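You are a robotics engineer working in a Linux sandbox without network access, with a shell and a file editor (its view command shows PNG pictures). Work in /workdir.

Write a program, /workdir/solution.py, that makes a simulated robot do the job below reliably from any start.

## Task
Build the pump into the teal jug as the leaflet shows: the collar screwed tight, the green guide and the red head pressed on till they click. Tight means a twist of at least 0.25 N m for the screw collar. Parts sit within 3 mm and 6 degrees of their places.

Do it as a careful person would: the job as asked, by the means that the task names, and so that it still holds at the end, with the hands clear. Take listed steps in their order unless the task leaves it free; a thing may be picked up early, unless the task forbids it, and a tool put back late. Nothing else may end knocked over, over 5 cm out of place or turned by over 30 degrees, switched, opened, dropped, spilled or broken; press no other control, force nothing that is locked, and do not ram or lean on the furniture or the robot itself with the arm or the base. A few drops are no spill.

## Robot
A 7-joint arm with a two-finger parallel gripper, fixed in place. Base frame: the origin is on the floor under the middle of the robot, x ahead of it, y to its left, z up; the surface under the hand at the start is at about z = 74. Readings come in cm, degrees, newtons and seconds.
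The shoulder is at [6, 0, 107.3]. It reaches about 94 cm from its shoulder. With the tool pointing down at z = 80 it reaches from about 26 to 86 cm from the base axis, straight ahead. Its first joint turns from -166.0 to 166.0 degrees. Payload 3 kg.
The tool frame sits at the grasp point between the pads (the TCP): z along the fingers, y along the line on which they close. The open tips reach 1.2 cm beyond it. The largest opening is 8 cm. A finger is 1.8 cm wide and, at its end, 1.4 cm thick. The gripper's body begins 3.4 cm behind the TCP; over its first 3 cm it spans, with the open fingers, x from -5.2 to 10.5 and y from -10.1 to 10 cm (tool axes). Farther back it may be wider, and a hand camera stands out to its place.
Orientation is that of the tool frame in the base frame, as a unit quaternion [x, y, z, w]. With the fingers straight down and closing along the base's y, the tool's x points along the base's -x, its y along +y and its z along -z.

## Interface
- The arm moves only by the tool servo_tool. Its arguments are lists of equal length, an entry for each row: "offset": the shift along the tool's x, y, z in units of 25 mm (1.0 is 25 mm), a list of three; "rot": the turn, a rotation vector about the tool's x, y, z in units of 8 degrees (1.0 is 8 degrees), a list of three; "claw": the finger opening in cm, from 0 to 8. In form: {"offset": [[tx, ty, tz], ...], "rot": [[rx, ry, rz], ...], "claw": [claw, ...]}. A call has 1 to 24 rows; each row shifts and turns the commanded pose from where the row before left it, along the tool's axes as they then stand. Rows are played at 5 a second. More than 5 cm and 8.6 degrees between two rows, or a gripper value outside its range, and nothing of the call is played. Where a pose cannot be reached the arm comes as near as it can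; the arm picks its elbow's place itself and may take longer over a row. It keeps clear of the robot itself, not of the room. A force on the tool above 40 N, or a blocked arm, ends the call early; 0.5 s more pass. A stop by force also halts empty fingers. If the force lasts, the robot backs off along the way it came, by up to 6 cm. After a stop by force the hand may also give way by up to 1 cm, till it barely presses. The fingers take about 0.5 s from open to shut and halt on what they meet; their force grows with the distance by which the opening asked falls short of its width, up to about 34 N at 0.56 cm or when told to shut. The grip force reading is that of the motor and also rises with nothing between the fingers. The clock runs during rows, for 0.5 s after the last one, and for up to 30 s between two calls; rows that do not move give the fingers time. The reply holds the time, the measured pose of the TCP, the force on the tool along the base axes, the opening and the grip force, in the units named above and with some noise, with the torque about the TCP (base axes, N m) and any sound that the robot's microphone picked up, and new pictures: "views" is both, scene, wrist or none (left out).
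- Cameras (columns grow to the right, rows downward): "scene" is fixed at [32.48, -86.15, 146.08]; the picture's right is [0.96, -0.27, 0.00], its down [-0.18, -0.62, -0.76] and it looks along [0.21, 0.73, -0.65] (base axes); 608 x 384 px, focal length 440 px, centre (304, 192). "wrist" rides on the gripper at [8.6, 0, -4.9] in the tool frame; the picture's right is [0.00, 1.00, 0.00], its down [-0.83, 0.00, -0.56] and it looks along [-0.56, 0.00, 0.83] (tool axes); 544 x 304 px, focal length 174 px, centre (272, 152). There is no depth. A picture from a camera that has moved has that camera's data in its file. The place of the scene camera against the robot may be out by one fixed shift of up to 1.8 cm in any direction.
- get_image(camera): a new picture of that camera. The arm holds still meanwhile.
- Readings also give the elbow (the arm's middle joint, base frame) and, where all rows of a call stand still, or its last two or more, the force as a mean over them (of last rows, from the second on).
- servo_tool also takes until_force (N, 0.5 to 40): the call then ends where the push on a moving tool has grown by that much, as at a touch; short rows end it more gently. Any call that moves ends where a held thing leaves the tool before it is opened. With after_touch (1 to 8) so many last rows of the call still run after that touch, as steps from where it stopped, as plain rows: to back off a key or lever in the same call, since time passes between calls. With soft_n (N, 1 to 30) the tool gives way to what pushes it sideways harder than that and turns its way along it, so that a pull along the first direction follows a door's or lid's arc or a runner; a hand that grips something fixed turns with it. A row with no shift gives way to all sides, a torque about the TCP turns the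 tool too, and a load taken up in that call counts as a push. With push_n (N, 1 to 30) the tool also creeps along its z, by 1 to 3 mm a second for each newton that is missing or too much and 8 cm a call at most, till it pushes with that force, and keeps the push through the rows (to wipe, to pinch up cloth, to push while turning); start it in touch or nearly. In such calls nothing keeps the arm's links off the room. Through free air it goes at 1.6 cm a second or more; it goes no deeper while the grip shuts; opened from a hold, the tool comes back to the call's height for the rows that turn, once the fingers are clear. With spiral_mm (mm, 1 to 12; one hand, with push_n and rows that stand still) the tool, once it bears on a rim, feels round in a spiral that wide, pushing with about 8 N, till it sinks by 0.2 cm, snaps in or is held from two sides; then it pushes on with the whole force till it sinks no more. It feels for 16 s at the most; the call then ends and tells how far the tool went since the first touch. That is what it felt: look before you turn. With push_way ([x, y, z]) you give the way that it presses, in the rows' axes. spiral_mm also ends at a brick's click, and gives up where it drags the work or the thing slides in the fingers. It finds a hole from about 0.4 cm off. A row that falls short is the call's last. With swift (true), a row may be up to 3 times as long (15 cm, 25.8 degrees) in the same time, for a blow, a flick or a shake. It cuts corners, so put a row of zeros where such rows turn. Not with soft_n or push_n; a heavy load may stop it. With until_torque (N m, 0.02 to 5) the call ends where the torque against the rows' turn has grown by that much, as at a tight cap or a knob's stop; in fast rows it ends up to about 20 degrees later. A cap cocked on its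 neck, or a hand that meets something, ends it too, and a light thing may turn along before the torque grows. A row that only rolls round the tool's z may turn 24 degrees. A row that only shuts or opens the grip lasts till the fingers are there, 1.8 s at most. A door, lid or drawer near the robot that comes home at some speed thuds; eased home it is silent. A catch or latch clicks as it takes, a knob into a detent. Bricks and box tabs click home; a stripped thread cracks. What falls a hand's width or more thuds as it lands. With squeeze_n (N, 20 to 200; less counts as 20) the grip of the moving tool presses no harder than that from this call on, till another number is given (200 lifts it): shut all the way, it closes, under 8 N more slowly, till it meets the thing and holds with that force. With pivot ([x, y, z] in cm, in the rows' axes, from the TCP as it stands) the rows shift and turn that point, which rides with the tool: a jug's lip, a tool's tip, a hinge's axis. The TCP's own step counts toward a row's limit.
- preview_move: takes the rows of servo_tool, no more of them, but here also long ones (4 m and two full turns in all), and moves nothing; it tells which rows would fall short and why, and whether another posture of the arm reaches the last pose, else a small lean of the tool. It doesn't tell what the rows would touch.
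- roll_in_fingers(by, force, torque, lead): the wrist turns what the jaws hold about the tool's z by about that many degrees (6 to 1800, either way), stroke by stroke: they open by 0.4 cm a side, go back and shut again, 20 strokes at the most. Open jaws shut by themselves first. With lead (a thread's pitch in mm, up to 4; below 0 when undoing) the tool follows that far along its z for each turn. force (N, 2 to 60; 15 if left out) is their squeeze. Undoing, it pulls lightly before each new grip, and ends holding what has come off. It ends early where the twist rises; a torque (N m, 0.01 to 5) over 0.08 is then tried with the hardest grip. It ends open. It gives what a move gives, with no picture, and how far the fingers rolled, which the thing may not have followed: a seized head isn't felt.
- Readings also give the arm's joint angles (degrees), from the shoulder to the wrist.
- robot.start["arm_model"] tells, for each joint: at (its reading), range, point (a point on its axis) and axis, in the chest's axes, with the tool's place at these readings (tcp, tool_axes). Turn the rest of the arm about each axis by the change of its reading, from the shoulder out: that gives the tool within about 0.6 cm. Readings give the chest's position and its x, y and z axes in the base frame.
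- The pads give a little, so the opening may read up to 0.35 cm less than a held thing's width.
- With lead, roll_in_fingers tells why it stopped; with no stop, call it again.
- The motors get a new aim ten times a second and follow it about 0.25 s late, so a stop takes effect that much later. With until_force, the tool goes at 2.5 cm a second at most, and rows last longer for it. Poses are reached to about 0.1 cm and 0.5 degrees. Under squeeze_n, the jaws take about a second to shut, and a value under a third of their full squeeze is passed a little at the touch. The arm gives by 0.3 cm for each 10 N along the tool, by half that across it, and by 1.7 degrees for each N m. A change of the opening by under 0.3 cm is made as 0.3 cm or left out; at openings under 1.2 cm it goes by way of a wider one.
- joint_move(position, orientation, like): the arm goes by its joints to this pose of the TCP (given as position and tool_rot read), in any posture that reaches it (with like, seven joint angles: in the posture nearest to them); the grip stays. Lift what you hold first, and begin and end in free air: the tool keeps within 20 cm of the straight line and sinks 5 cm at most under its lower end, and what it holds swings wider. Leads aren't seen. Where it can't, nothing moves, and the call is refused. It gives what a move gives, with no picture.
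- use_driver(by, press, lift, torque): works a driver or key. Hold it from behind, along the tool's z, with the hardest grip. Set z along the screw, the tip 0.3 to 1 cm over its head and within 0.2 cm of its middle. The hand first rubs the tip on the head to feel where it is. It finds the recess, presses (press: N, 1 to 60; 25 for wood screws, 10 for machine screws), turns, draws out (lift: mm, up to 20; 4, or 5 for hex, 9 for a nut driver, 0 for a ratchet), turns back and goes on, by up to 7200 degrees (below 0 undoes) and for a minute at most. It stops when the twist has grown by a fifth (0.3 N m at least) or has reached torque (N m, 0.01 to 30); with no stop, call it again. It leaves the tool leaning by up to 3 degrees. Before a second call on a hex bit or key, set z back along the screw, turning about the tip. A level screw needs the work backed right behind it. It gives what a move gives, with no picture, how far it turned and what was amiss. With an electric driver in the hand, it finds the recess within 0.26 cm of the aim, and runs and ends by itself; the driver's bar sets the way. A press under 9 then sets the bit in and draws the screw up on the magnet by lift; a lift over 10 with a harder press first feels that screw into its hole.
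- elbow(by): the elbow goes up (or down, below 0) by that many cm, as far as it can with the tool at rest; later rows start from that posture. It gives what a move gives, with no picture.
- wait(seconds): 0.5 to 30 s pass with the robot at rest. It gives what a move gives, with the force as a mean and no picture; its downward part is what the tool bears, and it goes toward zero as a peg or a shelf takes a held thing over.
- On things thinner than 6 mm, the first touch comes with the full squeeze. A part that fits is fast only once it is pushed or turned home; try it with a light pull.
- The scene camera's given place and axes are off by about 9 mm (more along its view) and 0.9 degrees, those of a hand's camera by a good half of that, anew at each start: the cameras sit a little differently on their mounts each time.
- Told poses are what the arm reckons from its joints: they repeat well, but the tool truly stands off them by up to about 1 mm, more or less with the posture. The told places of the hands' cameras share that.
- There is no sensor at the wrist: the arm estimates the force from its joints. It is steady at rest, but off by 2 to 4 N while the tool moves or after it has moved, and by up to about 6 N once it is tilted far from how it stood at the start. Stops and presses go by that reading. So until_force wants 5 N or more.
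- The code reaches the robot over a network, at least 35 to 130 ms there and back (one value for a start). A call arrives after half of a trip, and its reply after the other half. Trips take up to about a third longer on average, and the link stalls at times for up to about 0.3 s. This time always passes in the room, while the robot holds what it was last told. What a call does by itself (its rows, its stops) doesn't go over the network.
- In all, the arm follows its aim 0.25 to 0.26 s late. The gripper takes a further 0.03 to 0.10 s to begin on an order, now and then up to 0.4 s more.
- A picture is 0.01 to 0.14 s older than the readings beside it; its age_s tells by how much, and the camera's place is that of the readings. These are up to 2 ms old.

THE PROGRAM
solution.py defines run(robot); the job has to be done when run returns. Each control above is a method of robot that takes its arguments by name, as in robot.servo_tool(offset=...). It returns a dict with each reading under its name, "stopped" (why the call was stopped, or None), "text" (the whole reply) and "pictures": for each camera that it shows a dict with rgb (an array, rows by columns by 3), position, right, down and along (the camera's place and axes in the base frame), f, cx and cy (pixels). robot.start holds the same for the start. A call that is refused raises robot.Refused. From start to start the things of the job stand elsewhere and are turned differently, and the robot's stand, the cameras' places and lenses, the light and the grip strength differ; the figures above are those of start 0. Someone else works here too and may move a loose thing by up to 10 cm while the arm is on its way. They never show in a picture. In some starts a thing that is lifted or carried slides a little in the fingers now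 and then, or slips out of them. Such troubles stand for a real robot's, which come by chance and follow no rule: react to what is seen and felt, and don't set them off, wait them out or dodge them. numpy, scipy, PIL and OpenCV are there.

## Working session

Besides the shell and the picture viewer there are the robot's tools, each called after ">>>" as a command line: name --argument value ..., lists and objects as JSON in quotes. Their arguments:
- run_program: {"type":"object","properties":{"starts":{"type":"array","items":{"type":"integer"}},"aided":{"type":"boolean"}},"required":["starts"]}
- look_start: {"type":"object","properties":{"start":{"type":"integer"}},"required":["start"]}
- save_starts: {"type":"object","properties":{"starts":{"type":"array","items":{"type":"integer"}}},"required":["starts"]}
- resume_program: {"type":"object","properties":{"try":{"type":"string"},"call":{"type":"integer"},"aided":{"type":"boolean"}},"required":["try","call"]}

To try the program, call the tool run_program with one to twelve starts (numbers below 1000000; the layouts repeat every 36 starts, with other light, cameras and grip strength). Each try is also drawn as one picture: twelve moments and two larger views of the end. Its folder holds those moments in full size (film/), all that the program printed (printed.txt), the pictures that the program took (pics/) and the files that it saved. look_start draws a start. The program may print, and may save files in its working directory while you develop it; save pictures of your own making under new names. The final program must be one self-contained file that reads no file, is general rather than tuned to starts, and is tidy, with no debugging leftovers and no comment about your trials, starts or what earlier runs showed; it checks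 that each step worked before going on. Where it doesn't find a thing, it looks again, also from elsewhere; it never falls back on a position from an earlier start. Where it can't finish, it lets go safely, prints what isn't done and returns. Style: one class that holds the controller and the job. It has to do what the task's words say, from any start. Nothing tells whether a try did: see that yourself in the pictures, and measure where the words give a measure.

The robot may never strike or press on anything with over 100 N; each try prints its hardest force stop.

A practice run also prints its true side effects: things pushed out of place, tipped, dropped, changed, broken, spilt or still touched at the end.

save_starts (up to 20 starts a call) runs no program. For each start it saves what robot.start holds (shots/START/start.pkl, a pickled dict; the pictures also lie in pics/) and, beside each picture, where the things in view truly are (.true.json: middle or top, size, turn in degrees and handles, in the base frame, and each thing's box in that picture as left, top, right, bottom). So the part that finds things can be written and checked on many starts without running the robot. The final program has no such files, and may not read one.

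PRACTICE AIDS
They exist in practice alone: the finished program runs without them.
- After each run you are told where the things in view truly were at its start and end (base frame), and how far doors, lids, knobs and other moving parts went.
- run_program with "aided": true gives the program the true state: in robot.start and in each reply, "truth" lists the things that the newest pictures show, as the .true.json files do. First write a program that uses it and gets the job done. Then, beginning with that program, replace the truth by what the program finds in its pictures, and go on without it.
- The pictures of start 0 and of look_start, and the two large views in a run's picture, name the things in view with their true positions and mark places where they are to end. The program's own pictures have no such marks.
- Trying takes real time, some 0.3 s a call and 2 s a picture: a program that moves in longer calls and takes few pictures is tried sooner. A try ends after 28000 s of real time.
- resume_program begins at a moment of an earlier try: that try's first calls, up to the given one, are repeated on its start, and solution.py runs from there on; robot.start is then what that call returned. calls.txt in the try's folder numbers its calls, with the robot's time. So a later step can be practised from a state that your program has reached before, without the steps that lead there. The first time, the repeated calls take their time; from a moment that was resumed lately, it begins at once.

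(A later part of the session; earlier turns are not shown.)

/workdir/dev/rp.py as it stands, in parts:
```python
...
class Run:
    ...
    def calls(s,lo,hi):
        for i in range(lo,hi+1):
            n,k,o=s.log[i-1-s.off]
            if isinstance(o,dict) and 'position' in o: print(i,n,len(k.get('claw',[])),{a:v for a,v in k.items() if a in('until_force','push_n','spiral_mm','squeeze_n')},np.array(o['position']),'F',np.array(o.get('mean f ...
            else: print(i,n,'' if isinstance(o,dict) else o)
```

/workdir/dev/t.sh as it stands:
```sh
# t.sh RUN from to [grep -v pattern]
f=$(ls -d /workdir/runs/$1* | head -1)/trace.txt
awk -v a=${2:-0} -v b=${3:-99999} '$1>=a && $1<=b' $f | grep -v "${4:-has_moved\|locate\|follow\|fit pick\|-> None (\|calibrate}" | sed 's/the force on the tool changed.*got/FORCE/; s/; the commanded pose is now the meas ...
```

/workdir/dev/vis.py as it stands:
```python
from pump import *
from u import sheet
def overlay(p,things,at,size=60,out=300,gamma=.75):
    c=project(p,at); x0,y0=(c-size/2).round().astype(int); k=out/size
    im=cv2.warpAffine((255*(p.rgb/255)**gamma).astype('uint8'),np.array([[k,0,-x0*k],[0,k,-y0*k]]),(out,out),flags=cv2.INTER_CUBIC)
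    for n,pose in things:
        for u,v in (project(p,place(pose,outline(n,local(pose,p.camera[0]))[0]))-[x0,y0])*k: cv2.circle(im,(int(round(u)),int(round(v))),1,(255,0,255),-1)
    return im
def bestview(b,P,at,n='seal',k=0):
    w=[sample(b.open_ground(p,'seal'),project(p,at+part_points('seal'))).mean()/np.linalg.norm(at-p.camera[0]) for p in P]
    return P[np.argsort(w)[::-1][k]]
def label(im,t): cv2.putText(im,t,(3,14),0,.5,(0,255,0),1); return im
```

```bash
cd /workdir/dev; export OMP_NUM_THREADS=1; n=$(grep "TESTDROP piston" ../runs/037_start62/trace.txt | awk '{print $1}' | head -1); sh t.sh 037_start62 $n $((n+75)) 2>/dev/null | head -30; python - <<'EOF'
from rp import *
for s,lo,hi in((58,826,829),(58,840,843),(58,854,857),(58,877,880),(58,891,895),(67,836,839),(67,851,854),(67,865,868),(67,887,890)):
    Run('037_start%d'%s).calls(lo,hi); print()
EOF
```

```text
 75 fit measure_grip seal 1 share 0.32 d [-0.13 0. -0. ] [-0. -0.03 0.53] err [ 0.16 0.09 -0.03] tilt 67.2/71
 76 pick seal -> (True, 3.47)
 80 | stopped in row 7: FORCE z 1.65 F [ 1. -0.2 -2.1]
 84 let_go -> [-10.76 -35.92 0.26]
 90 find seal 2 True (([-10.83, -35.63, 0.75]), 'err [0.07 0.04 0.04] tilt 0.0/0')
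 90 direct_grasp seal -> room 4.68 op 5.0 st 1.4 h 10 tilt 0 j [-25. 28. 0. 135. 0. 16. -35.]
 97 fit measure_grip seal 1 share 0.77 d [-0.02 0. -0. ] [-0.04 -0.02 -0.02] err [ 0.04 -0.03 -0.06] tilt 0.3/0
 98 pick seal -> (True, 3.64)
 103 fit measure_grip seal 1 share 0.74 d [ 0.01 -0.01 -0. ] [-0.02 0.03 0.01] err [-0.01 -0.03 0.03] tilt 0.4/0
 109 let_go -> [ 0.02 0.02 12.99]
 112 | stopped in row 11: FORCE z 15.48 F [ 1.8 0.1 -1.4]
 113 | stopped in row 4: the force on the tool passed its limit at 40 N (the readings are from after the stop) z 14.92 F [ 1. -0.8 0.6]
 114 push 30 -> [ 0.11 0.08 14.92]
 121 fit inspect seal 2 share 0.88 d [ 0.05 -0.02 0.02] [ 0.53 0.11 -0.01] err [-0.03 -0. -0.04] tilt 0.5/0
 121 inspect seal -> 0.02
 127 find barrel 2 True (([-3.88, 41.95, 1.35]), 'err [-0.08 -0.04 0.05] tilt 84.2/84')
 127 direct_grasp barrel -> room 1.50 op 3.8 st 9.9 h 82 tilt 20 j [ 38. 54. 9. 89. 14. 23. -52.]
 134 fit measure_grip barrel 1 share 0.81 d [-0. 0. -0.01] [ 0. -0.02 0.12] err [-0.03 -0.05 0.03] tilt 83.9/84
 135 pick barrel -> (True, 2.47)
 136 TESTDROP barrel [-17.47 16.66 16.15]
 137 | heard: thud z 16.14 F [ 1.2 0.1 -0.9]
 145 find barrel 2 True (([-14.8 , 18.89, 1.32]), 'err [-0.08 -0.06 0.01] tilt 83.5/84')
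 151 find barrel 2 True (([-14.8 , 18.9 , 1.29]), 'err [-0.08 -0.05 -0.02] tilt 83.8/84')
 151 direct_grasp barrel -> room 2.30 op 3.8 st 9.9 h 39 tilt 5 j [ 40. 28. -0. 138. -0. 9. 1.]
 158 fit measure_grip barrel 1 share 0.84 d [ 0.04 0. -0. ] [ 0. -0.02 0.02] err [-0.03 -0.03 -0.01] tilt 83.3/84
 159 pick barrel -> (True, 2.47)
 164 fit measure_grip barrel 1 share 0.90 d [ 0.01 -0. -0.03] [ 0.02 -0.17 0. ] err [0. 0.04 0.01] tilt 0.3/0
 172 let_go -> [0.03 0.02 5.12]
 179 push 30 -> [ 0.2 -0.01 16.59]
 186 fit inspect barrel 2 share 0.88 d [0.04 0.01 0.01] [-0.18 -0.22 0. ] err [ 0.02 0.01 -0.01] tilt 0.3/0
826 servo_tool 10 {'until_force': 10} [37.33 46.71 75.87] F [-0.5  1.5 -1. ] op 4.99  
827 servo_tool 5 {'squeeze_n': 30} [37.31 46.7  75.9 ] F [-0.35  1.66 -0.7 ] op 3.11  
828 servo_tool 3 {} [37.31 46.7  75.9 ] F [-0.37  1.75 -0.77] op 5.02  
829 servo_tool 9 {'until_force': 18} [37.34 46.74 79.94] F [ 1.3  0.5 -4. ] op 5.02  

840 servo_tool 10 {'until_force': 10} [37.21 46.75 75.95] F [ 0.2  0.7 -2. ] op 4.72  
841 servo_tool 5 {'squeeze_n': 30} [37.22 46.75 75.96] F [ 0.2   0.78 -2.01] op 3.15  
842 servo_tool 3 {} [37.22 46.75 75.96] F [ 0.2   0.78 -2.06] op 4.84  
843 servo_tool 9 {'until_force': 18} [37.24 46.72 79.94] F [ 1.3  0.3 -1.4] op 4.84  

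854 get_image 
855 servo_tool 10 {'until_force': 10} [37.51 46.87 76.45] F [ 0.8  1.7 -1.4] op 5.26  
856 servo_tool 5 {'squeeze_n': 30} [37.51 46.85 76.44] F [ 1.17  1.82 -1.89] op 3.71  
857 servo_tool 3 {} [37.51 46.85 76.44] F [ 1.16  1.82 -2.09] op 5.31  

877 servo_tool 10 {'until_force': 10} [37.35 46.98 76.02] F [ 1.7  1.1 -0.6] op 5.17  
878 servo_tool 5 {'squeeze_n': 30} [37.35 46.98 76.02] F [ 1.91  1.39 -0.54] op 3.76  
879 servo_tool 3 {} [37.36 46.97 76.02] F [ 1.91  1.41 -0.56] op 5.17  
880 servo_tool 9 {'until_force': 18} [37.38 46.98 80.01] F [ 1.   0.3 -1.3] op 5.17  

891 servo_tool 10 {'until_force': 10} [37.7  46.21 76.25] F [ 0.7  0.  -0.5] op 3.76  
892 servo_tool 5 {'squeeze_n': 30} [37.7  46.21 76.26] F [ 1.19  0.88 -1.95] op 2.92  
893 get_image 
894 servo_tool 9 {'until_force': 18} [37.72 46.18 80.21] F [ 1.8  1.8 -3.5] op 2.92  
895 servo_tool 2 {} [37.72 46.17 83.94] F [ 2.2  1.3 -3.7] op 2.92  

836 servo_tool 10 {'until_force': 10} [19.94 60.21 76.04] F [-2.  -1.   1.1] op 4.0  
837 servo_tool 5 {'squeeze_n': 30} [19.94 60.21 76.04] F [-2.03 -1.03  1.21] op 3.25  
838 servo_tool 3 {} [19.94 60.21 76.04] F [-2.01 -1.    1.18] op 4.06  
839 servo_tool 9 {'until_force': 18} [19.92 60.22 80.04] F [-0.1 -1.  -0.3] op 4.06  

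851 servo_tool 10 {'until_force': 10} [20.42 60.07 76.07] F [-2.1 -0.5 -1.2] op 4.06  
852 servo_tool 5 {'squeeze_n': 30} [20.4  60.09 76.07] F [-2.11  0.21 -2.3 ] op 3.25  
853 servo_tool 3 {} [20.4  60.09 76.07] F [-2.14  0.38 -2.56] op 4.06  
854 servo_tool 9 {'until_force': 18} [20.36 60.13 80.09] F [-1.7  1.8 -1.4] op 4.06  

865 servo_tool 10 {'until_force': 10} [20.54 59.92 76.22] F [-1.8  1.  -0.9] op 4.86  
866 servo_tool 5 {'squeeze_n': 30} [20.56 59.92 76.24] F [-2.37  0.05 -0.58] op 3.17  
867 servo_tool 3 {} [20.56 59.92 76.24] F [-2.51 -0.06 -0.55] op 4.88  
868 servo_tool 9 {'until_force': 18} [20.47 59.86 80.2 ] F [-2.1  1.8 -1. ] op 4.88  

887 servo_tool 10 {'until_force': 10} [19.74 60.09 76.63] F [-2.3 -0.6  0.2] op 4.54  
888 servo_tool 5 {'squeeze_n': 30} [19.75 60.12 76.74] F [-2.11 -1.47  1.25] op 2.92  
889 get_image 
890 servo_tool 9 {'until_force': 18} [19.64 60.11 80.58] F [ 0.2 -2.1  1.2] op 2.92  
```

```bash
cd /workdir; ls; ls runs 2>/dev/null | tail; wc -l src/*; cat solution.py; cat dev/t.sh; cat mk.sh
```

```text
dev
mk.sh
pics
runs
shots
solution.py
src
src_032
src_034
src_old
start0
036_start35
036_start8
037_start39
037_start41
037_start46
037_start52
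037_start58
037_start62
037_start64
037_start67
  192 src/a_head.py
  236 src/b_parts.py
  281 src/c_arm.py
  266 src/d_see.py
  211 src/e_plan.py
  491 src/f_job.py
 1677 total
import sys
sys.path.insert(0,'/workdir/dev')
from drop import run
# t.sh RUN from to [grep -v pattern]
f=$(ls -d /workdir/runs/$1* | head -1)/trace.txt
awk -v a=${2:-0} -v b=${3:-99999} '$1>=a && $1<=b' $f | grep -v "${4:-has_moved\|locate\|follow\|fit pick\|-> None (\|calibrate}" | sed 's/the force on the tool changed.*got/FORCE/; s/; the commanded pose is now the measured one//; s/ ([0-9.]*s)$//; s/np.float64//g; s/array//g; s/  */ /g; s/\(\.[0-9][0-9]\)[0-9]*/\1/g' | cut -c1-175
cd /workdir; cat src/[a-z]_*.py > dev/pump.py
```

```bash
cd /workdir; cat src/a_head.py src/b_parts.py src/c_arm.py
```

```text
"""Builds the paint pump into the teal jug, in the order that the leaflet shows.

Lengths are in cm, angles in degrees and forces in N.  A pose is a pair
(position, axes).  The bench frame has its origin on the table under the jug's
neck, x towards the leaflet and y to the left.  A part's frame has its origin
in the middle of the end that points down in the pump, and z along its axis.
"""
from collections import namedtuple
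from contextlib import suppress
from itertools import islice
from types import SimpleNamespace

import cv2
import numpy as np
from scipy.ndimage import maximum_filter
from scipy.optimize import minimize
from scipy.spatial.transform import Rotation

UP = np.array([0.0, 0.0, 1.0])
EYE = np.eye(3)
TABLE_Z = 74.0
CAMERA_IN_TOOL = np.array([8.6, 0.0, -4.9])
STIFFNESS = 22.0  # of the arm, in N per cm
# The forearm as balls: place along it and across it from the wrist, and radius.
FOREARM = np.array([(0, 0, 5.4), (0, 4, 5.4), (0, 7.5, 5.4), (-6, 8, 4.5), (-12, 7.5, 4.3), (-18, 5, 4.8),
                    (-24, 1, 5.8), (-31, 0, 6)])
MOUNT_SPREAD = [0.4, 0.4, 0.8, 0.4, 0.4, 0.4]

# Fixtures as boxes in the bench frame: x from, x to, y from, y to, height.
PLATES = [(-7, 7, -8.5, 8.5, 0.6), (3, 9, 15.5, 30.5, 0.6)]
CRADLE = [(-6.2, 6.2, -3.4, 3.4, 3.0), (-3.4, 3.4, -6.2, 6.2, 3.0)]
STAND = [(3.6, 8.4, 24.1, 30.2, 7.9), (5.3, 6.7, 17.2, 18.6, 2.4)]
SCREWS = [(x, y) for x in (-5.9, 5.9) for y in (-7.4, 7.4)] + [(3.9, 16.4), (8.1, 16.4)]
JUG_HALF, JUG_CORNER, JUG_SHOULDER, NECK_TOP = 5.0, 2.0, 11.6, 13.4
# The leaflet leans back from the middle of its foot: depth, half width, height.
LEAFLET = np.array([12.8, 21.2, 27.2])
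TABLE_EDGE_X, WALL_X = -37.0, 37.0

# The steps in their order.  Heights are those of a part's lower end over the table.
#   stations: where along its axis the part may be gripped, best first;  width: its width there
#   lean: best pitch of the hand;  base: the part whose axis it has to meet
#   mouth: height at which it meets the pump;  engaged: height from which it may be let go;  seat: height at home
#   rim: height of what the fingers would land on;  push: force with which the hand brings it in
#   tips: opening of the fingertips that press it home, if it needs that
Step = namedtuple("Step", "stations width squeeze lean base mouth engaged seat rim push tips")
STEPS = {
    "seal": Step((1.35,), 3.7, 20, 0, "neck", 13.4, 13.15, 12.2, 13.4, 16, 1.9),
    "barrel": Step((9.9, 8.6, 7.4), 2.55, 30, 0, "seal", 13.7, 7.6, 2.18, 13.7, 12, 1.4),
    "ball": Step((0.65,), 1.3, 20, 0, "barrel", 15.4, 16.2, 8.15, 15.4, 8, None),
    "spring": Step((3.3, 2.6), 1.85, 30, 0, "barrel", 15.4, 14.4, 8.6, 15.4, 8, None),
    "piston": Step((5.2, 6.2, 4.2), 1.0, 30, 0, "barrel", 15.4, 14.2, 12.57, 15.4, 24, 0.0),
    "collar": Step((1.4,), 4.7, 30, -35, "barrel", 19.6, 13.35, 13.0, 11.6, 8, None),
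    "guide": Step((1.3,), 3.2, 30, 0, "piston", 19.6, 15.3, 14.66, 14.35, 14, 1.4),
    "ring": Step((0.75,), 2.1, 20, 0, "piston", 19.6, 18.0, 16.36, 16.36, 8, 1.4),
    "head": Step((2.1,), 3.58, 30, 0, "piston", 19.6, 19.25, 18.42, 17.6, 24, 0.0),
}
Grasp = namedtuple("Grasp", "pose joints opening width station room")
Rise = namedtuple("Rise", "top joints gap")
PUSH_FITS, SNAP_FITS = ("seal", "barrel", "piston", "guide", "head"), ("guide", "head")
COLLAR_HOME, COLLAR_WAIST = 12.35, 1.55  # height of the tight collar, and of the grip over its lower end
COLLAR_GRIP = np.array([0.3, 0.0, 0.4])  # the point of the tool that lies on the collar's axis while it screws
TIGHT = 0.25  # N m
TRAVEL_Z = 100.0  # height to which the hand has to be able to rise from wherever it goes
HOVER = 4.0  # height from which the hand takes its last look at a part
SLIDES, SLIDING_FREEDOM = (0, 0.3, 0.6, 1.0), [0.05, 0.05, 0.2, 0.2, 1.5, 1.5]  # of a part in the fingers
SPOUT_HEADING = -90.0  # against the jug's heading
# Spots of the bench to look at, and from which heading: round the jug, and farther out.
NEAR_SPOTS = [(-16, -25, 0), (-14, 0, 0), (-16, 28, 0), (0, 36, 90), (12, 20, 180), (12, 0, 180), (6, -24, 180),
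              (0, -12, 90)]
FAR_SPOTS = [(-4, -42, 0), (-26, -38, -90), (-28, -12, 0), (-28, 14, 0), (-22, 44, 90), (6, 46, 0), (0, 12, -90),
             (16, 34, -90), (16, -34, 90), (8, 0, 90)]


# -------------------------------------------------------------------- geometry

def unit(v):
    return v / np.linalg.norm(v, axis=-1, keepdims=True)


def grid(*axes):
    return np.stack(np.meshgrid(*axes, indexing="ij"), -1).reshape(-1, len(axes)).astype(float)


def wrap(angle):
    return (angle + 180) % 360 - 180


def ramp(value, low, high):
    return np.clip((value - low) / (high - low), 0, 1)


def turn(axis, angle):
    """Rotation matrix (or matrices) about an axis."""
    return Rotation.from_rotvec(np.multiply.outer(angle, axis), degrees=True).as_matrix()


def turn_between(a, b):
    """Rotation vector that carries the axes a onto the axes b."""
    return Rotation.from_matrix(b @ np.swapaxes(a, -1, -2)).as_rotvec(degrees=True)


def heading_of(v):
    return np.degrees(np.arctan2(v[..., 1], v[..., 0]))


def tilt_of(axes):
    return np.degrees(np.arccos(np.clip(axes[..., 2, 2], -1, 1)))


def place(pose, points):
    """Points given in the frame of a pose, in the frame that the pose is given in."""
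    return np.asarray(points, float) @ pose[1].T + pose[0]


def local(pose, points):
    return (points - pose[0]) @ pose[1]


def compose(outer, inner):
    return place(outer, inner[0]), outer[1] @ inner[1]


def relative(outer, pose):
    return local(outer, pose[0]), outer[1].T @ pose[1]


def on_table(x, y, heading):
    return np.array([x, y, TABLE_Z]), turn(UP, heading)


def tool_axes(heading, pitch=0.0, roll=0.0):
    """Fingers down, the camera looking along `heading`; `pitch` swings the fingers that way, `roll` across it."""
    return turn(UP, heading) @ turn(EYE[0], roll) @ turn(-EYE[1], pitch) @ np.diag([-1.0, 1, -1])


def box_distance(offsets, half):
    """Signed distance of points from a box with the given half sizes."""
    d = np.abs(offsets) - half
    return np.linalg.norm(np.maximum(d, 0), axis=-1) + np.minimum(d.max(-1), 0)


def box_points(x0, x1, y0, y1, top):
    return grid([x0, x1], [y0, y1], np.linspace(0, top, 4))


def finger_balls(opening):
    """The two fingers as balls (x, y, z, radius) in the tool frame, for one opening or for an array of them."""
    balls = [(x, y, z, 0.2) for x in (-0.7, 0, 0.7) for y in (0.2, 1.2) for z in (1.0, 0.3, -0.4)]
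    balls += [(x, y, z, 0.5) for x in (-0.55, 0.55) for y, z in ((1.4, -1.2), (2.0, -2.1), (2.1, -3), (1.5, -2.8))]
    balls = np.array(balls) + np.multiply.outer(opening, [[0, 0.5, 0, 0]])
    return np.concatenate([balls, balls * [1, -1, 1, 1]], -2)


def carried(balls, positions, axes):
    """The centres of balls that ride on the tool, for each of its poses."""
    return positions[:, None] + balls[..., :3] @ np.swapaxes(axes, 1, 2)


def hand_balls():
    """The gripper's body, the camera and the last link as balls in the tool frame."""
    span = np.linspace(-9.2, 9.2, 17)
    return np.vstack([
        grid([-1.1, 1.1], span, [-4.3], [0.9]), grid([-1.4, 1.4], span[::2], [-5.8], [1.0]),
        grid([-1.5, 1.5], np.linspace(-8.7, 8.7, 9), [-7.6, -9.6], [1.5]),
        grid([-4.7, -3.5], [-1.2, 0, 1.2], [-4.8, -6.2, -7.7], [0.6]),
        grid([9.15], [-0.6, 0.6], [-6.4], [1.7]), [(4, 0, -8.8, 0.9), (5.4, 0, -8.2, 0.9), (6.8, 0, -7.7, 0.9)],
        grid([-1.6, 1.6], [-7], [-12.6], [2.1]), [(0, 6, -12, 1.8), (0, 8.5, -11.5, 1.8)],
        grid([0], [0], [-14.3, -16.5, -19, -22, -25], [4.7])])


def rim_points(x0, x1, y0, y1, z, margin):
    """Points round a rectangle, `margin` outside it."""
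    return np.vstack([grid([x0 - margin, x1 + margin], np.linspace(y0 + 1, y1 - 1, 9), [z]),
                      grid(np.linspace(x0 + 1, x1 - 1, 7), [y0 - margin, y1 + margin], [z])])


def leaflet_rim(margin, foot):
    """Points along the lower sides of the leaflet and so many along its foot, `margin` outside it."""
    depth, half, top = LEAFLET
    face = np.vstack([grid([-margin], np.linspace(1 - half, half - 1, foot)),
                      grid(np.linspace(1, 16, 10), [-half - margin, half + margin])])
    return face[:, [0, 1, 0]] * [depth, np.hypot(depth, top), top] / np.hypot(depth, top)


HAND = hand_balls()
# What the pictures show at points of a fixture: map, points and weight.
BENCH_MARKS = [("jug", grid(np.linspace(-4, 4, 4), np.linspace(-4, 4, 4), [7.5, 10]), 0.5),
               ("wood", np.vstack([rim_points(*plate[:4], 0.3, -0.5) for plate in PLATES]), 1),
               ("wood", np.vstack([rim_points(*plate[:4], 0.3, 0.5) for plate in PLATES]), -1),
               ("wood", grid([4.3, 7.7], [24.8, 29.5], [2, 4.5, 7.4]), 0.3)]
LEAFLET_MARKS = [("paper", leaflet_rim(-0.7, 21), 1), ("paper", leaflet_rim(0.7, 21), -1),
                 ("paper", leaflet_rim(-3, 0), 0.5), ("paper", leaflet_rim(3, 0), -0.5)]


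# -------------------------------------------------------------------- shapes of the parts

def tube(inner, outer, low, high):
    return [(inner, low), (outer, low), (outer, high), (inner, high)]


# Half sections (radius, height) of the round parts, counter-clockwise.
SECTIONS = {name: np.array(section, float) for name, section in {
    "neck": tube(1.6, 1.85, 0, NECK_TOP),
    "seal": [(1.38, 0), (1.5, 0), (1.52, 1.2), (1.85, 1.2), (1.85, 1.5), (1.38, 1.5)],
    "barrel": [(0, 0), (0.41, 0), (0.41, 4.9), (1.275, 5.9), (1.275, 11.45), (1.86, 11.45), (1.86, 11.75),
               (1.275, 11.75), (1.275, 13.2), (1.1, 13.2), (1.1, 6.2), (0, 6.2)],
    "ball": [(0.65 * np.sin(a), 0.65 - 0.65 * np.cos(a)) for a in np.linspace(0, np.pi, 13)],
    "spring": tube(0.7, 0.92, 0, 4.0),
    "piston": [(0, 0), (1.0, 0), (1.0, 0.95), (0.5, 0.95), (0.5, 6.9), (0.42, 7.0), (0, 7.0)],
    "collar": [(2.0, 0), (2.35, 0), (2.35, 2.0), (1.33, 2.0), (1.33, 1.7), (2.0, 1.7)],
    "guide": [(0.54, 0), (0.94, 0), (0.94, 0.7), (1.6, 0.7), (1.6, 1.7), (0.54, 1.7)],
    "ring": tube(0.65, 1.05, 0, 1.2),
    "head": [(0, 0), (1.45, 0), (1.45, 1.0), (1.28, 1.05), (1.36, 1.6), (1.79, 2.15), (1.79, 2.25), (1.2, 2.35),
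             (0, 2.4)],
}.items()}
SPOUT = np.array([(x, 0, 1.8, 0.37) for x in np.linspace(1.5, 4.8, 15)] + [(5.17, 0, 1.5, 0.37), (5.37, 0, 1.1, 0.37)])
# The ways in which a part can rest, handiest first: tilt of its axis, and turn about that axis.
# The parts that are easiest to tell come first.
RESTS = {
    "seal": [(0, 0), (74, 0), (180, 0)], "piston": [(0, 0), (95, 0)], "guide": [(0, 0), (47, 0), (90, 0), (180, 0)],
    "ring": [(0, 0), (90, 0)], "head": [(0, 0), (80, 76), (80, -76), (175, 0)],
    "collar": [(0, 0), (90, 0), (180, 0)], "barrel": [(84, 0)], "spring": [(0, 0), (90, 0)], "ball": [(0, 0)],
}


def distance_table(section):
    """Signed distance from a half section, 40 cells to the cm, from 4 cm under it."""
    solid = np.zeros((860, 260), np.uint8)
    cv2.fillPoly(solid, [np.round((section + [0, 4]) * 40).astype(np.int32)], 1)
    return (cv2.distanceTransform(1 - solid, cv2.DIST_L2, 0) - cv2.distanceTransform(solid, cv2.DIST_L2, 0)) / 40


DISTANCES = {name: distance_table(section) for name, section in SECTIONS.items()}


def sample(image, pixels):
    """Bilinear values of an image at pixels of any array shape."""
    flat = pixels.reshape(-1, 2).astype(np.float32)
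    rows = np.resize(flat, (len(flat) // 1000 + 1, 1000, 2))
    values = cv2.remap(image, rows, None, cv2.INTER_LINEAR, borderMode=cv2.BORDER_REPLICATE)
    return values.reshape((-1,) + image.shape[2:])[:len(flat)].reshape(pixels.shape[:-1] + image.shape[2:])


def part_distance(name, p):
    """Signed distance from a part of points in its frame."""
    radius, height = np.hypot(p[..., 0], p[..., 1]), p[..., 2]
    widest, top = SECTIONS[name].max(0)
    distance = np.maximum(sample(DISTANCES[name], np.stack([radius, height + 4], -1) * 40),
                          np.maximum(radius - widest, np.abs(height - top / 2) - top / 2))
    if name == "head":
        for ball in SPOUT:
            distance = np.minimum(distance, np.linalg.norm(p - ball[:3], axis=-1) - ball[3])
    return distance


def width_at(name, stations):
    """The width of a part at some places along its axis."""
    radii = maximum_filter(((DISTANCES[name] < 0) * np.arange(260)).max(1), 11) / 40
    return 2 * radii[np.round((stations + 4) * 40).astype(int)]


def part_balls(name, pose):
    """Balls that roughly fill a part."""
    radii, heights = SECTIONS[name].T
    balls = [(0, 0, z, radii[np.abs(heights - z) < 1.1].max(initial=0.5)) for z in np.arange(0.5, heights.max(), 1.0)]
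    balls = np.vstack([balls, SPOUT]) if name == "head" else np.array(balls)
    return np.column_stack([place(pose, balls[:, :3]), balls[:, 3]])


def part_points(name):
    """Points on the rims of a part, in its frame."""
    radius, height = SECTIONS[name].T
    rims = np.column_stack([radius, 0 * radius, height]) @ turn(UP, np.arange(0, 360, 15.0))
    return np.vstack([rims.reshape(-1, 3), SPOUT[:, :3] if name == "head" else np.empty((0, 3))])


def middle_of(name):
    return UP * SECTIONS[name][:, 1].max() / 2


def open_width(name):
    """The opening of the fingers that lets all of a part through, even if it leans a little."""
    radius, length = SECTIONS[name].max(0)
    return 2 * radius + max(0.8, length / 4)


def gripped(name, pose, station):
    """The pose in the tool frame into which the closing jaws bring a part that they meet at a station of its axis."""
    contact, axis = place(pose, station * UP), pose[1][:, 2]
    axes = Rotation.align_vectors([unit(axis * [1, 0, 1])], [axis])[0].as_matrix() @ pose[1]
    axes = tool_axes(0) if name == "ball" else axes
    return contact * [1, 0, 1] - station * axes[:, 2], axes


def resting_pose(name, axes, spot):
    """Pose of a part with the given axes that rests with its middle over a spot."""
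    return spot - axes @ middle_of(name) * [1, 1, 0] - UP * (part_points(name) @ axes[2]).min(), axes


def resting_freedom(pose):
    """The shifts and turns by which a resting part may differ from the pose that is supposed."""
    return [0.3, 0.3, 0.01, 0.05, 0.05, 3] if tilt_of(pose[1]) < 1 else [0.3, 0.3, 0.05, 1.5, 1.5, 3]


def outline(name, eye):
    """The edges of a part that show from `eye`, all in the part's frame.

    Gives points, tangents, outward directions across the line of sight, and which points are on the silhouette.
    """
    section = SECTIONS[name]
    sides = np.roll(section, -1, 0) - section
    normals = unit(sides[:, ::-1] * [1, -1])
    rows = []
    for corner, side, before, after in zip(section, sides, np.roll(normals, 1, 0), normals):
        if corner[0] > 0.01 and before[0] * after[1] > before[1] * after[0]:
            angles = np.linspace(0, 2 * np.pi, int(16 + 18 * corner[0]), endpoint=False)
            towards = np.column_stack([eye[0] * np.cos(angles) + eye[1] * np.sin(angles), 0 * angles + eye[2]]) - corner
< truncated lines 318-433 >
...ts):
    """How awkward some postures of the arm are."""
    return 3 * ramp(np.abs(joints[:, 2]), 15, 45) + 2 * ramp(joints[:, 3], 142, 156) + 2 * ramp(joints[:, 5], 15, -15)


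class Stuck(Exception):
    """The job can't be carried on."""


class Mishap(Exception):
    """A step went wrong in a way that another try may mend."""


class PumpBuilder:
    """Finds the parts with the cameras, and builds them into the jug one by one."""

    def __init__(self, robot):
        self.robot = robot
        self.model = {key: np.array(value, float) for key, value in robot.start["arm_model"].items()}
        self.chest = np.array(robot.start["chest position"])
        self.shoulder = self.chest + self.model["point"][0]
        self.clicked = False  # whether a snap was heard since the last part was taken up
        self.read(robot.start)
        self.aim = self.pose
        self.claw = 8.0
        self.mount = np.zeros(6)  # shift and turn of the wrist camera against its told place
        self.greys = {}
        self.bench = self.leaflet = None
        self.parts = {}  # poses of the parts that lie about or sit in the jug
        self.seated = ["neck"]
        self.held = self.grip = None  # the part in the hand, and its pose in the tool frame
        self.held_width = 0.0
        self.pump_pictures = []  # the latest close-ups of the top of the pump
        self.bore = None  # the shades that were last seen down the barrel
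        self.false_leads = []  # names and spots at which a closer look showed no such part
        self.fumbles = []  # the lines on which the jaws have closed in vain since they last took a part

    # ---------------------------------------------------------------- arm model

    def chain(self, joints):
        """Tool positions, tool axes, joint points and joint axes for rows of joint angles."""
        m = self.model
        axes, shift = np.tile(EYE, (len(joints), 1, 1)), np.tile(self.chest, (len(joints), 1))
        points, directions = [], []
        for i in range(7):
            points.append(axes @ m["point"][i] + shift)
            directions.append(axes @ m["axis"][i])
            axes = axes @ turn(unit(m["axis"][i]), joints[:, i] - m["at"][i])
            shift = points[-1] - axes @ m["point"][i]
        return axes @ m["tcp"] + shift, axes @ m["tool_axes"].T, np.stack(points, 1), np.stack(directions, 1)

    def solve(self, positions, axes, seeds=None):
        """Elbow-up joint angles for tool poses, and by how much they miss them: zero where they reach them."""
        low, high = self.model["range"].T + [[6], [-6]]
        low[2:5], high[2:5] = (-50, 33, -100), (50, 156, 100)
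        if seeds is None:
            bearing = heading_of(positions - self.shoulder)
            lean = np.degrees(np.arcsin((axes[:, :, 2] * turn(UP, bearing)[:, :, 0]).sum(1).clip(-1, 1)))
            seeds = np.tile([0.0, 35, 0, 95, 0, 50, 0], (len(positions), 1))
            seeds[:, 0], seeds[:, 5] = bearing, 50 - lean
            seeds[:, 6] = wrap(bearing + 135 - heading_of(axes[:, :, 1])) - 45
        joints = np.clip(seeds, low, high)
        for step in range(30):
            at, now, points, directions = self.chain(joints)
            error = np.hstack([(positions - at) / 30, np.radians(turn_between(now, axes))])
            jacobian = np.concatenate([np.cross(directions, at[:, None] - points) / 30, directions], 2)
            free = ((joints > low) & (joints < high)) | (step % 5 == 0)
            jacobian *= free[..., None]
            ease = -np.radians(joints) * [0, 0, 0.3, 0, 0.1, 0, 0] * free * (step < 22)
            error -= np.einsum("nj,njk->nk", ease, jacobian)
            normal = np.swapaxes(jacobian, 1, 2) @ jacobian + 1e-3 * np.eye(6)
            change = ease + (jacobian @ np.linalg.solve(normal, error[..., None]))[..., 0]
            change *= np.minimum(1, 0.4 / (np.abs(change).max(1, keepdims=True) + 1e-9))
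            joints = np.clip(joints + np.degrees(change), low, high)
        at, now = self.chain(joints)[:2]
        missed = np.linalg.norm(at - positions, axis=1) + np.linalg.norm(turn_between(now, axes), axis=1) / 4
        return joints, np.maximum(missed - 0.08, 0)

    # ---------------------------------------------------------------- free space

    def fixture_distance(self, points):
        """Distance of points from the jug's body, the holders, the leaflet and the wall."""
        p = local(self.bench, points)
        boxes = [box_distance(p - [(x0 + x1) / 2, (y0 + y1) / 2, 0], [(x1 - x0) / 2, (y1 - y0) / 2, top])
                 for x0, x1, y0, y1, top in PLATES + CRADLE + STAND]
        jug = box_distance(p, np.array([JUG_HALF, JUG_HALF, JUG_SHOULDER]) - JUG_CORNER) - JUG_CORNER
        bore = SECTIONS["neck"][:, 0].max() - np.hypot(p[..., 0], p[..., 1])
        x, y, z = np.moveaxis(local(self.leaflet, points), -1, 0)
        depth, half, top = LEAFLET
        leaflet = np.max([(z * depth - x * top) / np.hypot(depth, top), z - top, np.abs(y) - half], 0)
        return np.min(boxes + [np.maximum(jug, bore), leaflet, WALL_X - p[..., 0]], 0)

    def distance(self, points, skip=None):
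        """Distance of points from the fixtures and from the parts."""
        nearest = self.fixture_distance(points)
        for name, pose in self.parts.items():
            if name != skip:
                nearest = np.minimum(nearest, part_distance(name, local(pose, points)))
        return nearest

    def ground(self, points):
        """The spots of the table or of a holder's plate that lie under points."""
        p = local(self.bench, points)
        p[..., 2] = np.max([top * (x0 < p[..., 0]) * (p[..., 0] < x1) * (y0 < p[..., 1]) * (p[..., 1] < y1)
                            for x0, x1, y0, y1, top in PLATES], 0)
        return place(self.bench, p)

    def clearance(self, balls, positions, axes, skip=None):
        """Least gap between balls that ride on the tool and all but the table, for each pose."""
        return (self.distance(carried(balls, positions, axes), skip) - balls[..., 3]).min(1)

    def height(self, balls, positions, axes):
        """Least height over the table of balls that ride on the tool, for each pose."""
        return (carried(balls, positions, axes)[..., 2] - balls[..., 3]).min(1) - self.bench[0][2]

    def arm_clearance(self, joints):
        """Least gap between the forearm or wrist and the table or the things on it."""
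        points, directions = self.chain(joints)[2:]
        centres = points[:, 5, None] + FOREARM[:, :2] @ directions[:, 4:6]
        return (np.minimum(self.distance(centres), centres[..., 2] - TABLE_Z) - FOREARM[:, 2]).min(1)

    def tool_balls(self):
        """The hand as it is now, with what it holds."""
        return np.vstack([HAND, finger_balls(self.opening)] + ([part_balls(self.held, self.grip)] if self.held else []))

    def reachable(self, positions, axes, costs):
        """Yields index and joint angles of the poses that the arm takes without touching anything, cheapest first."""
        order = np.argsort(costs)[:np.isfinite(costs).sum()]
        for start in range(0, len(order), 120):
            batch = order[start:start + 120]
            joints, missed = self.solve(positions[batch], axes[batch])
            good = np.flatnonzero((missed == 0) & (self.arm_clearance(joints) > 0.8))
            for i in good[np.argsort((costs[batch] + strain(joints))[good])]:
                yield batch[i], joints[i]

    def accessible(self, pose, joints):
        """Whether the hand can come down to a pose from the height at which it travels."""
        return bool(self.above(pose, joints, pose[0][2] + HOVER) and self.above(pose, joints, TRAVEL_Z))

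    # ---------------------------------------------------------------- motion

    def read(self, reply):
        self.reply = reply
        self.pose = (np.array(reply["position"], float), Rotation.from_quat(reply["tool_rot"]).as_matrix())
        self.joints = np.array(reply["joint angles"], float)
        self.opening = reply["opening"]
        self.clicked |= "snap" in str(reply.get("heard"))

    def heading(self):
        """The way in which the camera's side of the hand faces."""
        return heading_of(self.pose[1][:, 1]) - 90

    def play(self, offsets, turns, **options):
        """Plays rows given in cm and degrees along the tool's axes; tells whether they ran to their end."""
        for first in range(0, len(offsets), 24):
            rows = slice(first, first + 24)
            self.read(self.robot.servo_tool(offset=(offsets[rows] / 2.5).tolist(), rot=(turns[rows] / 8).tolist(),
                                            claw=[self.claw] * len(offsets[rows]), views="none", **options))
            if self.reply["stopped"]:
                break
        self.aim = self.pose
        return not self.reply["stopped"]

    def stay(self, rows, **options):
        """Rows that stand still."""
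        return self.play(np.zeros((rows, 3)), np.zeros((rows, 3)), **options)

    def check_load(self):
        """Raises a mishap if the held part has left the fingers."""
        if self.held and (self.reply["stopped"] or self.opening < self.held_width - 0.3):
            self.stay(5)
            self.held_width = self.opening
            if self.opening < 0.4:
                name, (position, axes) = self.held, compose(self.pose, self.grip)
                self.held = None
                self.parts[name] = resting_pose(name, axes, self.ground(position))
                if list(STEPS).index(name) == len(self.seated) - 1 and np.hypot(*local(self.bench, position)[:2]) < 3:
                    self.seated.append(name)
                raise Mishap(f"the {name} slipped out of the fingers")

    def move(self, position=None, axes=None, claw=None, step=3.5, rest=0, **options):
        """Straight move of the tool in rows of `step`; tells whether it ran to its end."""
        position = self.aim[0] if position is None else position
        axes = self.aim[1] if axes is None else axes
        self.claw = self.claw if claw is None else float(min(claw, 8))
        shift, spin = position - self.aim[0], turn_between(self.aim[1], axes)
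        count = int(max(1, np.ceil(np.linalg.norm(shift) / step), np.ceil(np.linalg.norm(spin) / 8)))
        frames = turn(spin, np.arange(count) / count) @ self.aim[1]
        offsets, turns = (np.pad(change / count @ frames, ((0, rest), (0, 0))) for change in (shift, spin))
        arrived = self.play(offsets, turns, **options)
        if arrived:
            self.aim = (position, axes)
        self.check_load()
        return arrived

    def settle(self, pose):
        """Takes up what is left between the tool and a pose nearby in free air."""
        for _ in range(3):
            shift, spin = pose[0] - self.pose[0], turn_between(self.pose[1], pose[1])
            if np.linalg.norm(shift) < 0.05 and np.linalg.norm(spin) < 0.5:
                break
            self.aim = self.pose
            self.move(*pose, rest=1)
        self.aim = pose

    def push(self, force, rows=10, **options):
        """Presses straight down with a force and eases off again; gives the tool's pose under the load."""
        self.stay(rows, push_n=force, push_way=(-self.pose[1][2]).tolist(), **options)
        loaded = self.pose
        self.move(loaded[0] + UP * max(0.0, self.reply["wrist_force"][2] - 3) / STIFFNESS, rest=1)
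        self.aim = self.pose
        return loaded

    def swing(self, goal, splits=4):
        """Joint move to the given angles; where the arm refuses it, the way is split up and at last gone in rows."""
        position, axes = (value[0] for value in self.chain(goal[None])[:2])
        try:
            self.read(self.robot.joint_move(position=position.tolist(), like=goal.tolist(),
                                            orientation=Rotation.from_matrix(axes).as_quat().tolist()))
            self.aim, arrived = self.pose, not self.reply["stopped"]
            self.check_load()
        except self.robot.Refused:
            if splits and np.abs(goal - self.joints).max() > 20:
                self.swing((self.joints + goal) / 2, splits - 1)
                return self.swing(goal, splits - 1)
            arrived = self.move(position, axes)
        if not arrived:
            raise Mishap("the arm was stopped on its way")

    def gaps(self, joints):
        """Least gap of the arm, the hand and its load from everything, for rows of joint angles."""
        positions, axes = self.chain(joints)[:2]
        balls = self.tool_balls()
        return np.min([self.clearance(balls, positions, axes), self.height(balls, positions, axes),
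                       self.arm_clearance(joints) + 0.5], 0)

    def above(self, pose, joints, z):
        """The straight way on which the tool can rise from a pose to the height z, or None."""
        if z <= pose[0][2]:
            return Rise(pose[0], joints, np.inf)
        inward = unit((self.shoulder - pose[0]) * [1, 1, 0])
        for shift in (0, 1, 2, 4, 7, 12, 18, -3, -7, -12, -18):
            line = np.linspace(pose[0], np.append(pose[0][:2], z) + shift * inward, 9)
            postures, missed = self.solve(line, np.tile(pose[1], (9, 1, 1)), np.tile(joints, (9, 1)))
            if not missed[1:].any():
                gaps = self.gaps(postures)
                if gaps.min() > min(gaps[0], 0.4) - 0.2:
                    return Rise(line[-1], postures[-1], gaps.min())
        return None

    def is_free(self, route):
        """Whether the arm keeps clear of everything as it goes by its joints through some postures."""
        legs = [np.linspace(a, b, int(np.abs(b - a).max() / 3) + 6) for a, b in zip(route, route[1:])]
        return self.gaps(np.vstack(legs)).min() > 1.8

    def glide(self, position, axes=None, gap=0.0):
        """Straight move that passes things at a gap; if that is narrow, it is slow and ends at a touch."""
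        if not self.move(position, axes, **({"step": 2.5} if gap > 1.2 else {"step": 0.5, "until_force": 18})):
            raise Mishap("the hand met something on its way")

    def travel(self, pose, joints):
        """Brings the tool to a pose: straight up, over everything by the joints, and straight down."""
        leave = reach = None
        for z, arch in [*grid([0, 84, 90, 95, TRAVEL_Z, 105, 110, 116], [0]), *grid([0], [10, 20, 35])]:
            if not arch:
                leave, reach = self.above(self.pose, self.joints, z) or leave, self.above(pose, joints, z) or reach
            crest = [(leave.joints + reach.joints) / 2 - arch * np.eye(7)[1]] if arch else []
            if self.is_free([leave.joints, *crest, reach.joints]):
                break
        else:
            raise Mishap("there is no free way for the arm")
        if leave.top[2] > self.pose[0][2]:
            self.glide(leave.top, gap=leave.gap)
        for posture in (*crest, reach.joints):
            self.swing(posture)
        if reach.top[2] > pose[0][2]:
            self.glide(*pose, reach.gap)
```

```bash
cd /workdir; sed -n 120,236p src/b_parts.py
```

```text
    normals = unit(sides[:, ::-1] * [1, -1])
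    rows = []
    for corner, side, before, after in zip(section, sides, np.roll(normals, 1, 0), normals):
        if corner[0] > 0.01 and before[0] * after[1] > before[1] * after[0]:
            angles = np.linspace(0, 2 * np.pi, int(16 + 18 * corner[0]), endpoint=False)
            towards = np.column_stack([eye[0] * np.cos(angles) + eye[1] * np.sin(angles), 0 * angles + eye[2]]) - corner
            faces = np.sum(towards @ np.transpose([before, after]) > 0, 1)
            shown = (faces == 1) | ((faces == 2) & (before @ after < 0.3))
            rows += [(*corner, *unit(before + after), angle, 0) for angle in angles[shown]]
        count = int(np.linalg.norm(side) / 0.2) + 1
        for spot in corner + np.outer((np.arange(count) + 0.5) / count, side) if after[0] > 0.2 else []:
            cosine = (spot[0] - after[1] * (eye[2] - spot[1]) / after[0]) / (np.hypot(*eye[:2]) + 1e-6)
            if abs(cosine) < 1:
                rows += [(*spot, *after, np.arctan2(eye[1], eye[0]) + way * np.arccos(cosine), 1) for way in (1, -1)]
    radius, height, outward, upward, angle, limb = np.transpose(rows)[..., None]
    radial = np.hstack([np.cos(angle), np.sin(angle), 0 * angle])
    points, normals = radius * radial + height * UP, outward * radial + upward * UP
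    tangents = np.where(limb, outward * UP - upward * radial, np.cross(UP, radial))
    if name == "head":
        centres, along = np.tile(SPOUT[1:-1], (2, 1)), np.tile(unit(SPOUT[2:, :3] - SPOUT[:-2, :3]), (2, 1))
        across = unit(np.cross(along, eye - centres[:, :3])) * np.repeat([1, -1], len(SPOUT) - 2)[:, None]
        points = np.vstack([points, centres[:, :3] + across * centres[:, 3:]])
        tangents, normals = np.vstack([tangents, along]), np.vstack([normals, across])
    sight = unit(eye - points)
    across = unit(np.cross(tangents, sight))
    across *= np.sign((across * normals).sum(1, keepdims=True))
    steps = np.arange(0.08, 6, 0.12)[:, None, None]
    visible = part_distance(name, points + 0.04 * normals + steps * sight).min(0) > 0
    silhouette = part_distance(name, points + 0.12 * across + (2 * steps - 6) * sight).min(0) > 0
    return points[visible], tangents[visible], across[visible], silhouette[visible]


# -------------------------------------------------------------------- pictures

# Colours against the table's grey: hue, spread of the hue and least chroma.
HUES = {"head": (-4, 16, 0.55), "seal": (-39, 11, 0.65), "ring": (-80, 13, 0.7), "guide": (-136, 20, 0.45),
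        "piston": (122, 24, 0.27), "jug": (180, 20, 0.3), "wood": (-57, 18, 0.25)}


def project(picture, points):
    """Pixels (column, row) of points."""
    q = local(picture.camera, points)
    return q[..., :2] / np.maximum(q[..., 2:], 0.1) * picture.f + picture.centre


def blur(image, sigma):
    return cv2.GaussianBlur(image.astype(np.float32), (0, 0), sigma)


def table_grey(rgb):
    """Median colour of the nearly neutral pixels in the middle of a picture."""
    rows, columns = rgb.shape[:2]
    pixels = rgb[rows // 8:3 * rows // 4, columns // 5:4 * columns // 5].reshape(-1, 3) + 4
    return np.median(pixels[np.ptp(pixels, axis=1) < 0.3 * pixels.max(1)], 0)


def background(light, cell):
    """Brightness of what surrounds each pixel, over 15 cells."""
    small = cv2.resize(light, None, fx=1 / cell, fy=1 / cell, interpolation=cv2.INTER_AREA)
    small = cv2.medianBlur(np.clip(small * 50 + 180, 0, 255).astype(np.uint8), 15)
    return (cv2.resize(blur(small, 1), light.shape[::-1]) - 179.5) / 50


def glints(light):
    """By how much each pixel outshines the brightest line through it: high at small highlights only."""
    lines = [cv2.line(np.zeros((11, 11), np.uint8), (5 + x, 5 + y), (5 - x, 5 - y), 1)
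             for x, y in ((5, 0), (5, 2), (4, 4), (2, 5), (0, 5), (-2, 5), (-4, 4), (-5, 2))]
    return light - np.max([cv2.morphologyEx(light, cv2.MORPH_OPEN, line) for line in lines], 0)


def evidence_maps(rgb, grey):
    """For each thing a map of how much the pixels look like it, from 0 to 1."""
    red, light, blue = np.moveaxis(np.log((blur(rgb, 0.7) + 4) / grey).astype(np.float32), -1, 0)
    hue, chroma = np.degrees(np.arctan2(blue - light, red - light)), np.hypot(blue - light, red - light)
    maps = {name: ramp(chroma, 0.7 * least, least) * ramp(np.abs(wrap(hue - middle)), spread + 8, spread)
            for name, (middle, spread, least) in HUES.items()}
    neutral, relief = ramp(chroma, 0.3, 0.2), light - background(light, 8)
    maps["collar"] = ramp(chroma, 0.45, 0.3) * ramp(relief, -0.2, -0.5)
    maps["barrel"] = neutral * ramp(relief + 2 * (red - blue - background(red - blue, 8)), 0.08, 0.35)
    maps["wood"] *= 1 - maps["seal"]
    maps["paper"] = ramp(chroma, 0.35, 0.25) * ramp(light + 2 * (red - blue), 0.25, 0.5)
    maps["spring"] = ramp(blur(np.abs(light - blur(light, 2)), 1), 0.02, 0.08) * blur(neutral, 1) ** 4
    maps["ball"] = np.maximum(maps["spring"], ramp(background(np.minimum(chroma, 0.4), 2) - chroma, 0.08, 0.2))
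    maps["ball"] *= cv2.dilate(ramp(glints(blue), 0.1, 0.3), cv2.getStructuringElement(cv2.MORPH_ELLIPSE, (17, 17)))
    return {name: values.astype(np.float32) for name, values in maps.items()}


def uncovered(picture, clouds, margin=2):
    """Mask of the pixels outside the convex hulls of some point clouds, and off the picture's border."""
    mask = np.pad(np.ones(np.subtract(picture.rgb.shape[:2], 2), np.uint8), 1)
    for cloud in clouds:
        cloud = cloud[local(picture.camera, cloud)[:, 2] > 1]
        if len(cloud) > 2:
            cv2.fillConvexPoly(mask, cv2.convexHull(np.round(project(picture, cloud)).astype(np.int32)), 0)
    return cv2.erode(mask, np.ones((2 * margin + 1,) * 2, np.uint8)).astype(np.float32)


def finger_clouds(picture):
    """Pad and shank of each finger as they stand in a picture."""
    pad = grid([-0.9, 0.9], [0, 1.4], [1.2, -0.7])
    shank = np.vstack([grid([-1, 1], [0.5, 1.6], [-0.7]), grid([-1.1, 1.1], [0.9, 2.7], [-2.4, -3.4])])
    return [place(picture.tool, (cloud + [0, picture.opening / 2, 0]) * [1, side, 1])
            for cloud in (pad, shank) for side in (1, -1)]


def nearest_edges(rgb, pixels, normals, reach):
    """Offsets along the normals, up to `reach` pixels, of the nearest clear edges, and their strengths."""
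    steps = np.arange(-reach - 1, reach + 1.01, 0.25)
    line = pixels[:, None] + normals[:, None] * steps[:, None]
    profile = np.mean([sample(rgb, line + side * normals[:, None, ::-1] * [1, -1]) for side in (-1, 0, 1)], 0)
    slope, steps = np.linalg.norm(profile[:, 4:] - profile[:, :-4], axis=2), steps[2:-2]
    peaks = slope >= maximum_filter(slope, (1, 3))
    best = (peaks * np.minimum(slope, 22) * np.exp(-1.5 * (steps / reach) ** 2))[:, 2:-2].argmax(1) + 2
    around = np.clip(best[:, None] + np.arange(-4, 5), 0, len(steps) - 1)
    slope = np.take_along_axis(slope, around, 1)
    weights = np.maximum(slope - 0.5 * slope.max(1, keepdims=True), 0) + 1e-9
    return (weights * steps[around]).sum(1) / weights.sum(1), slope.max(1)
```

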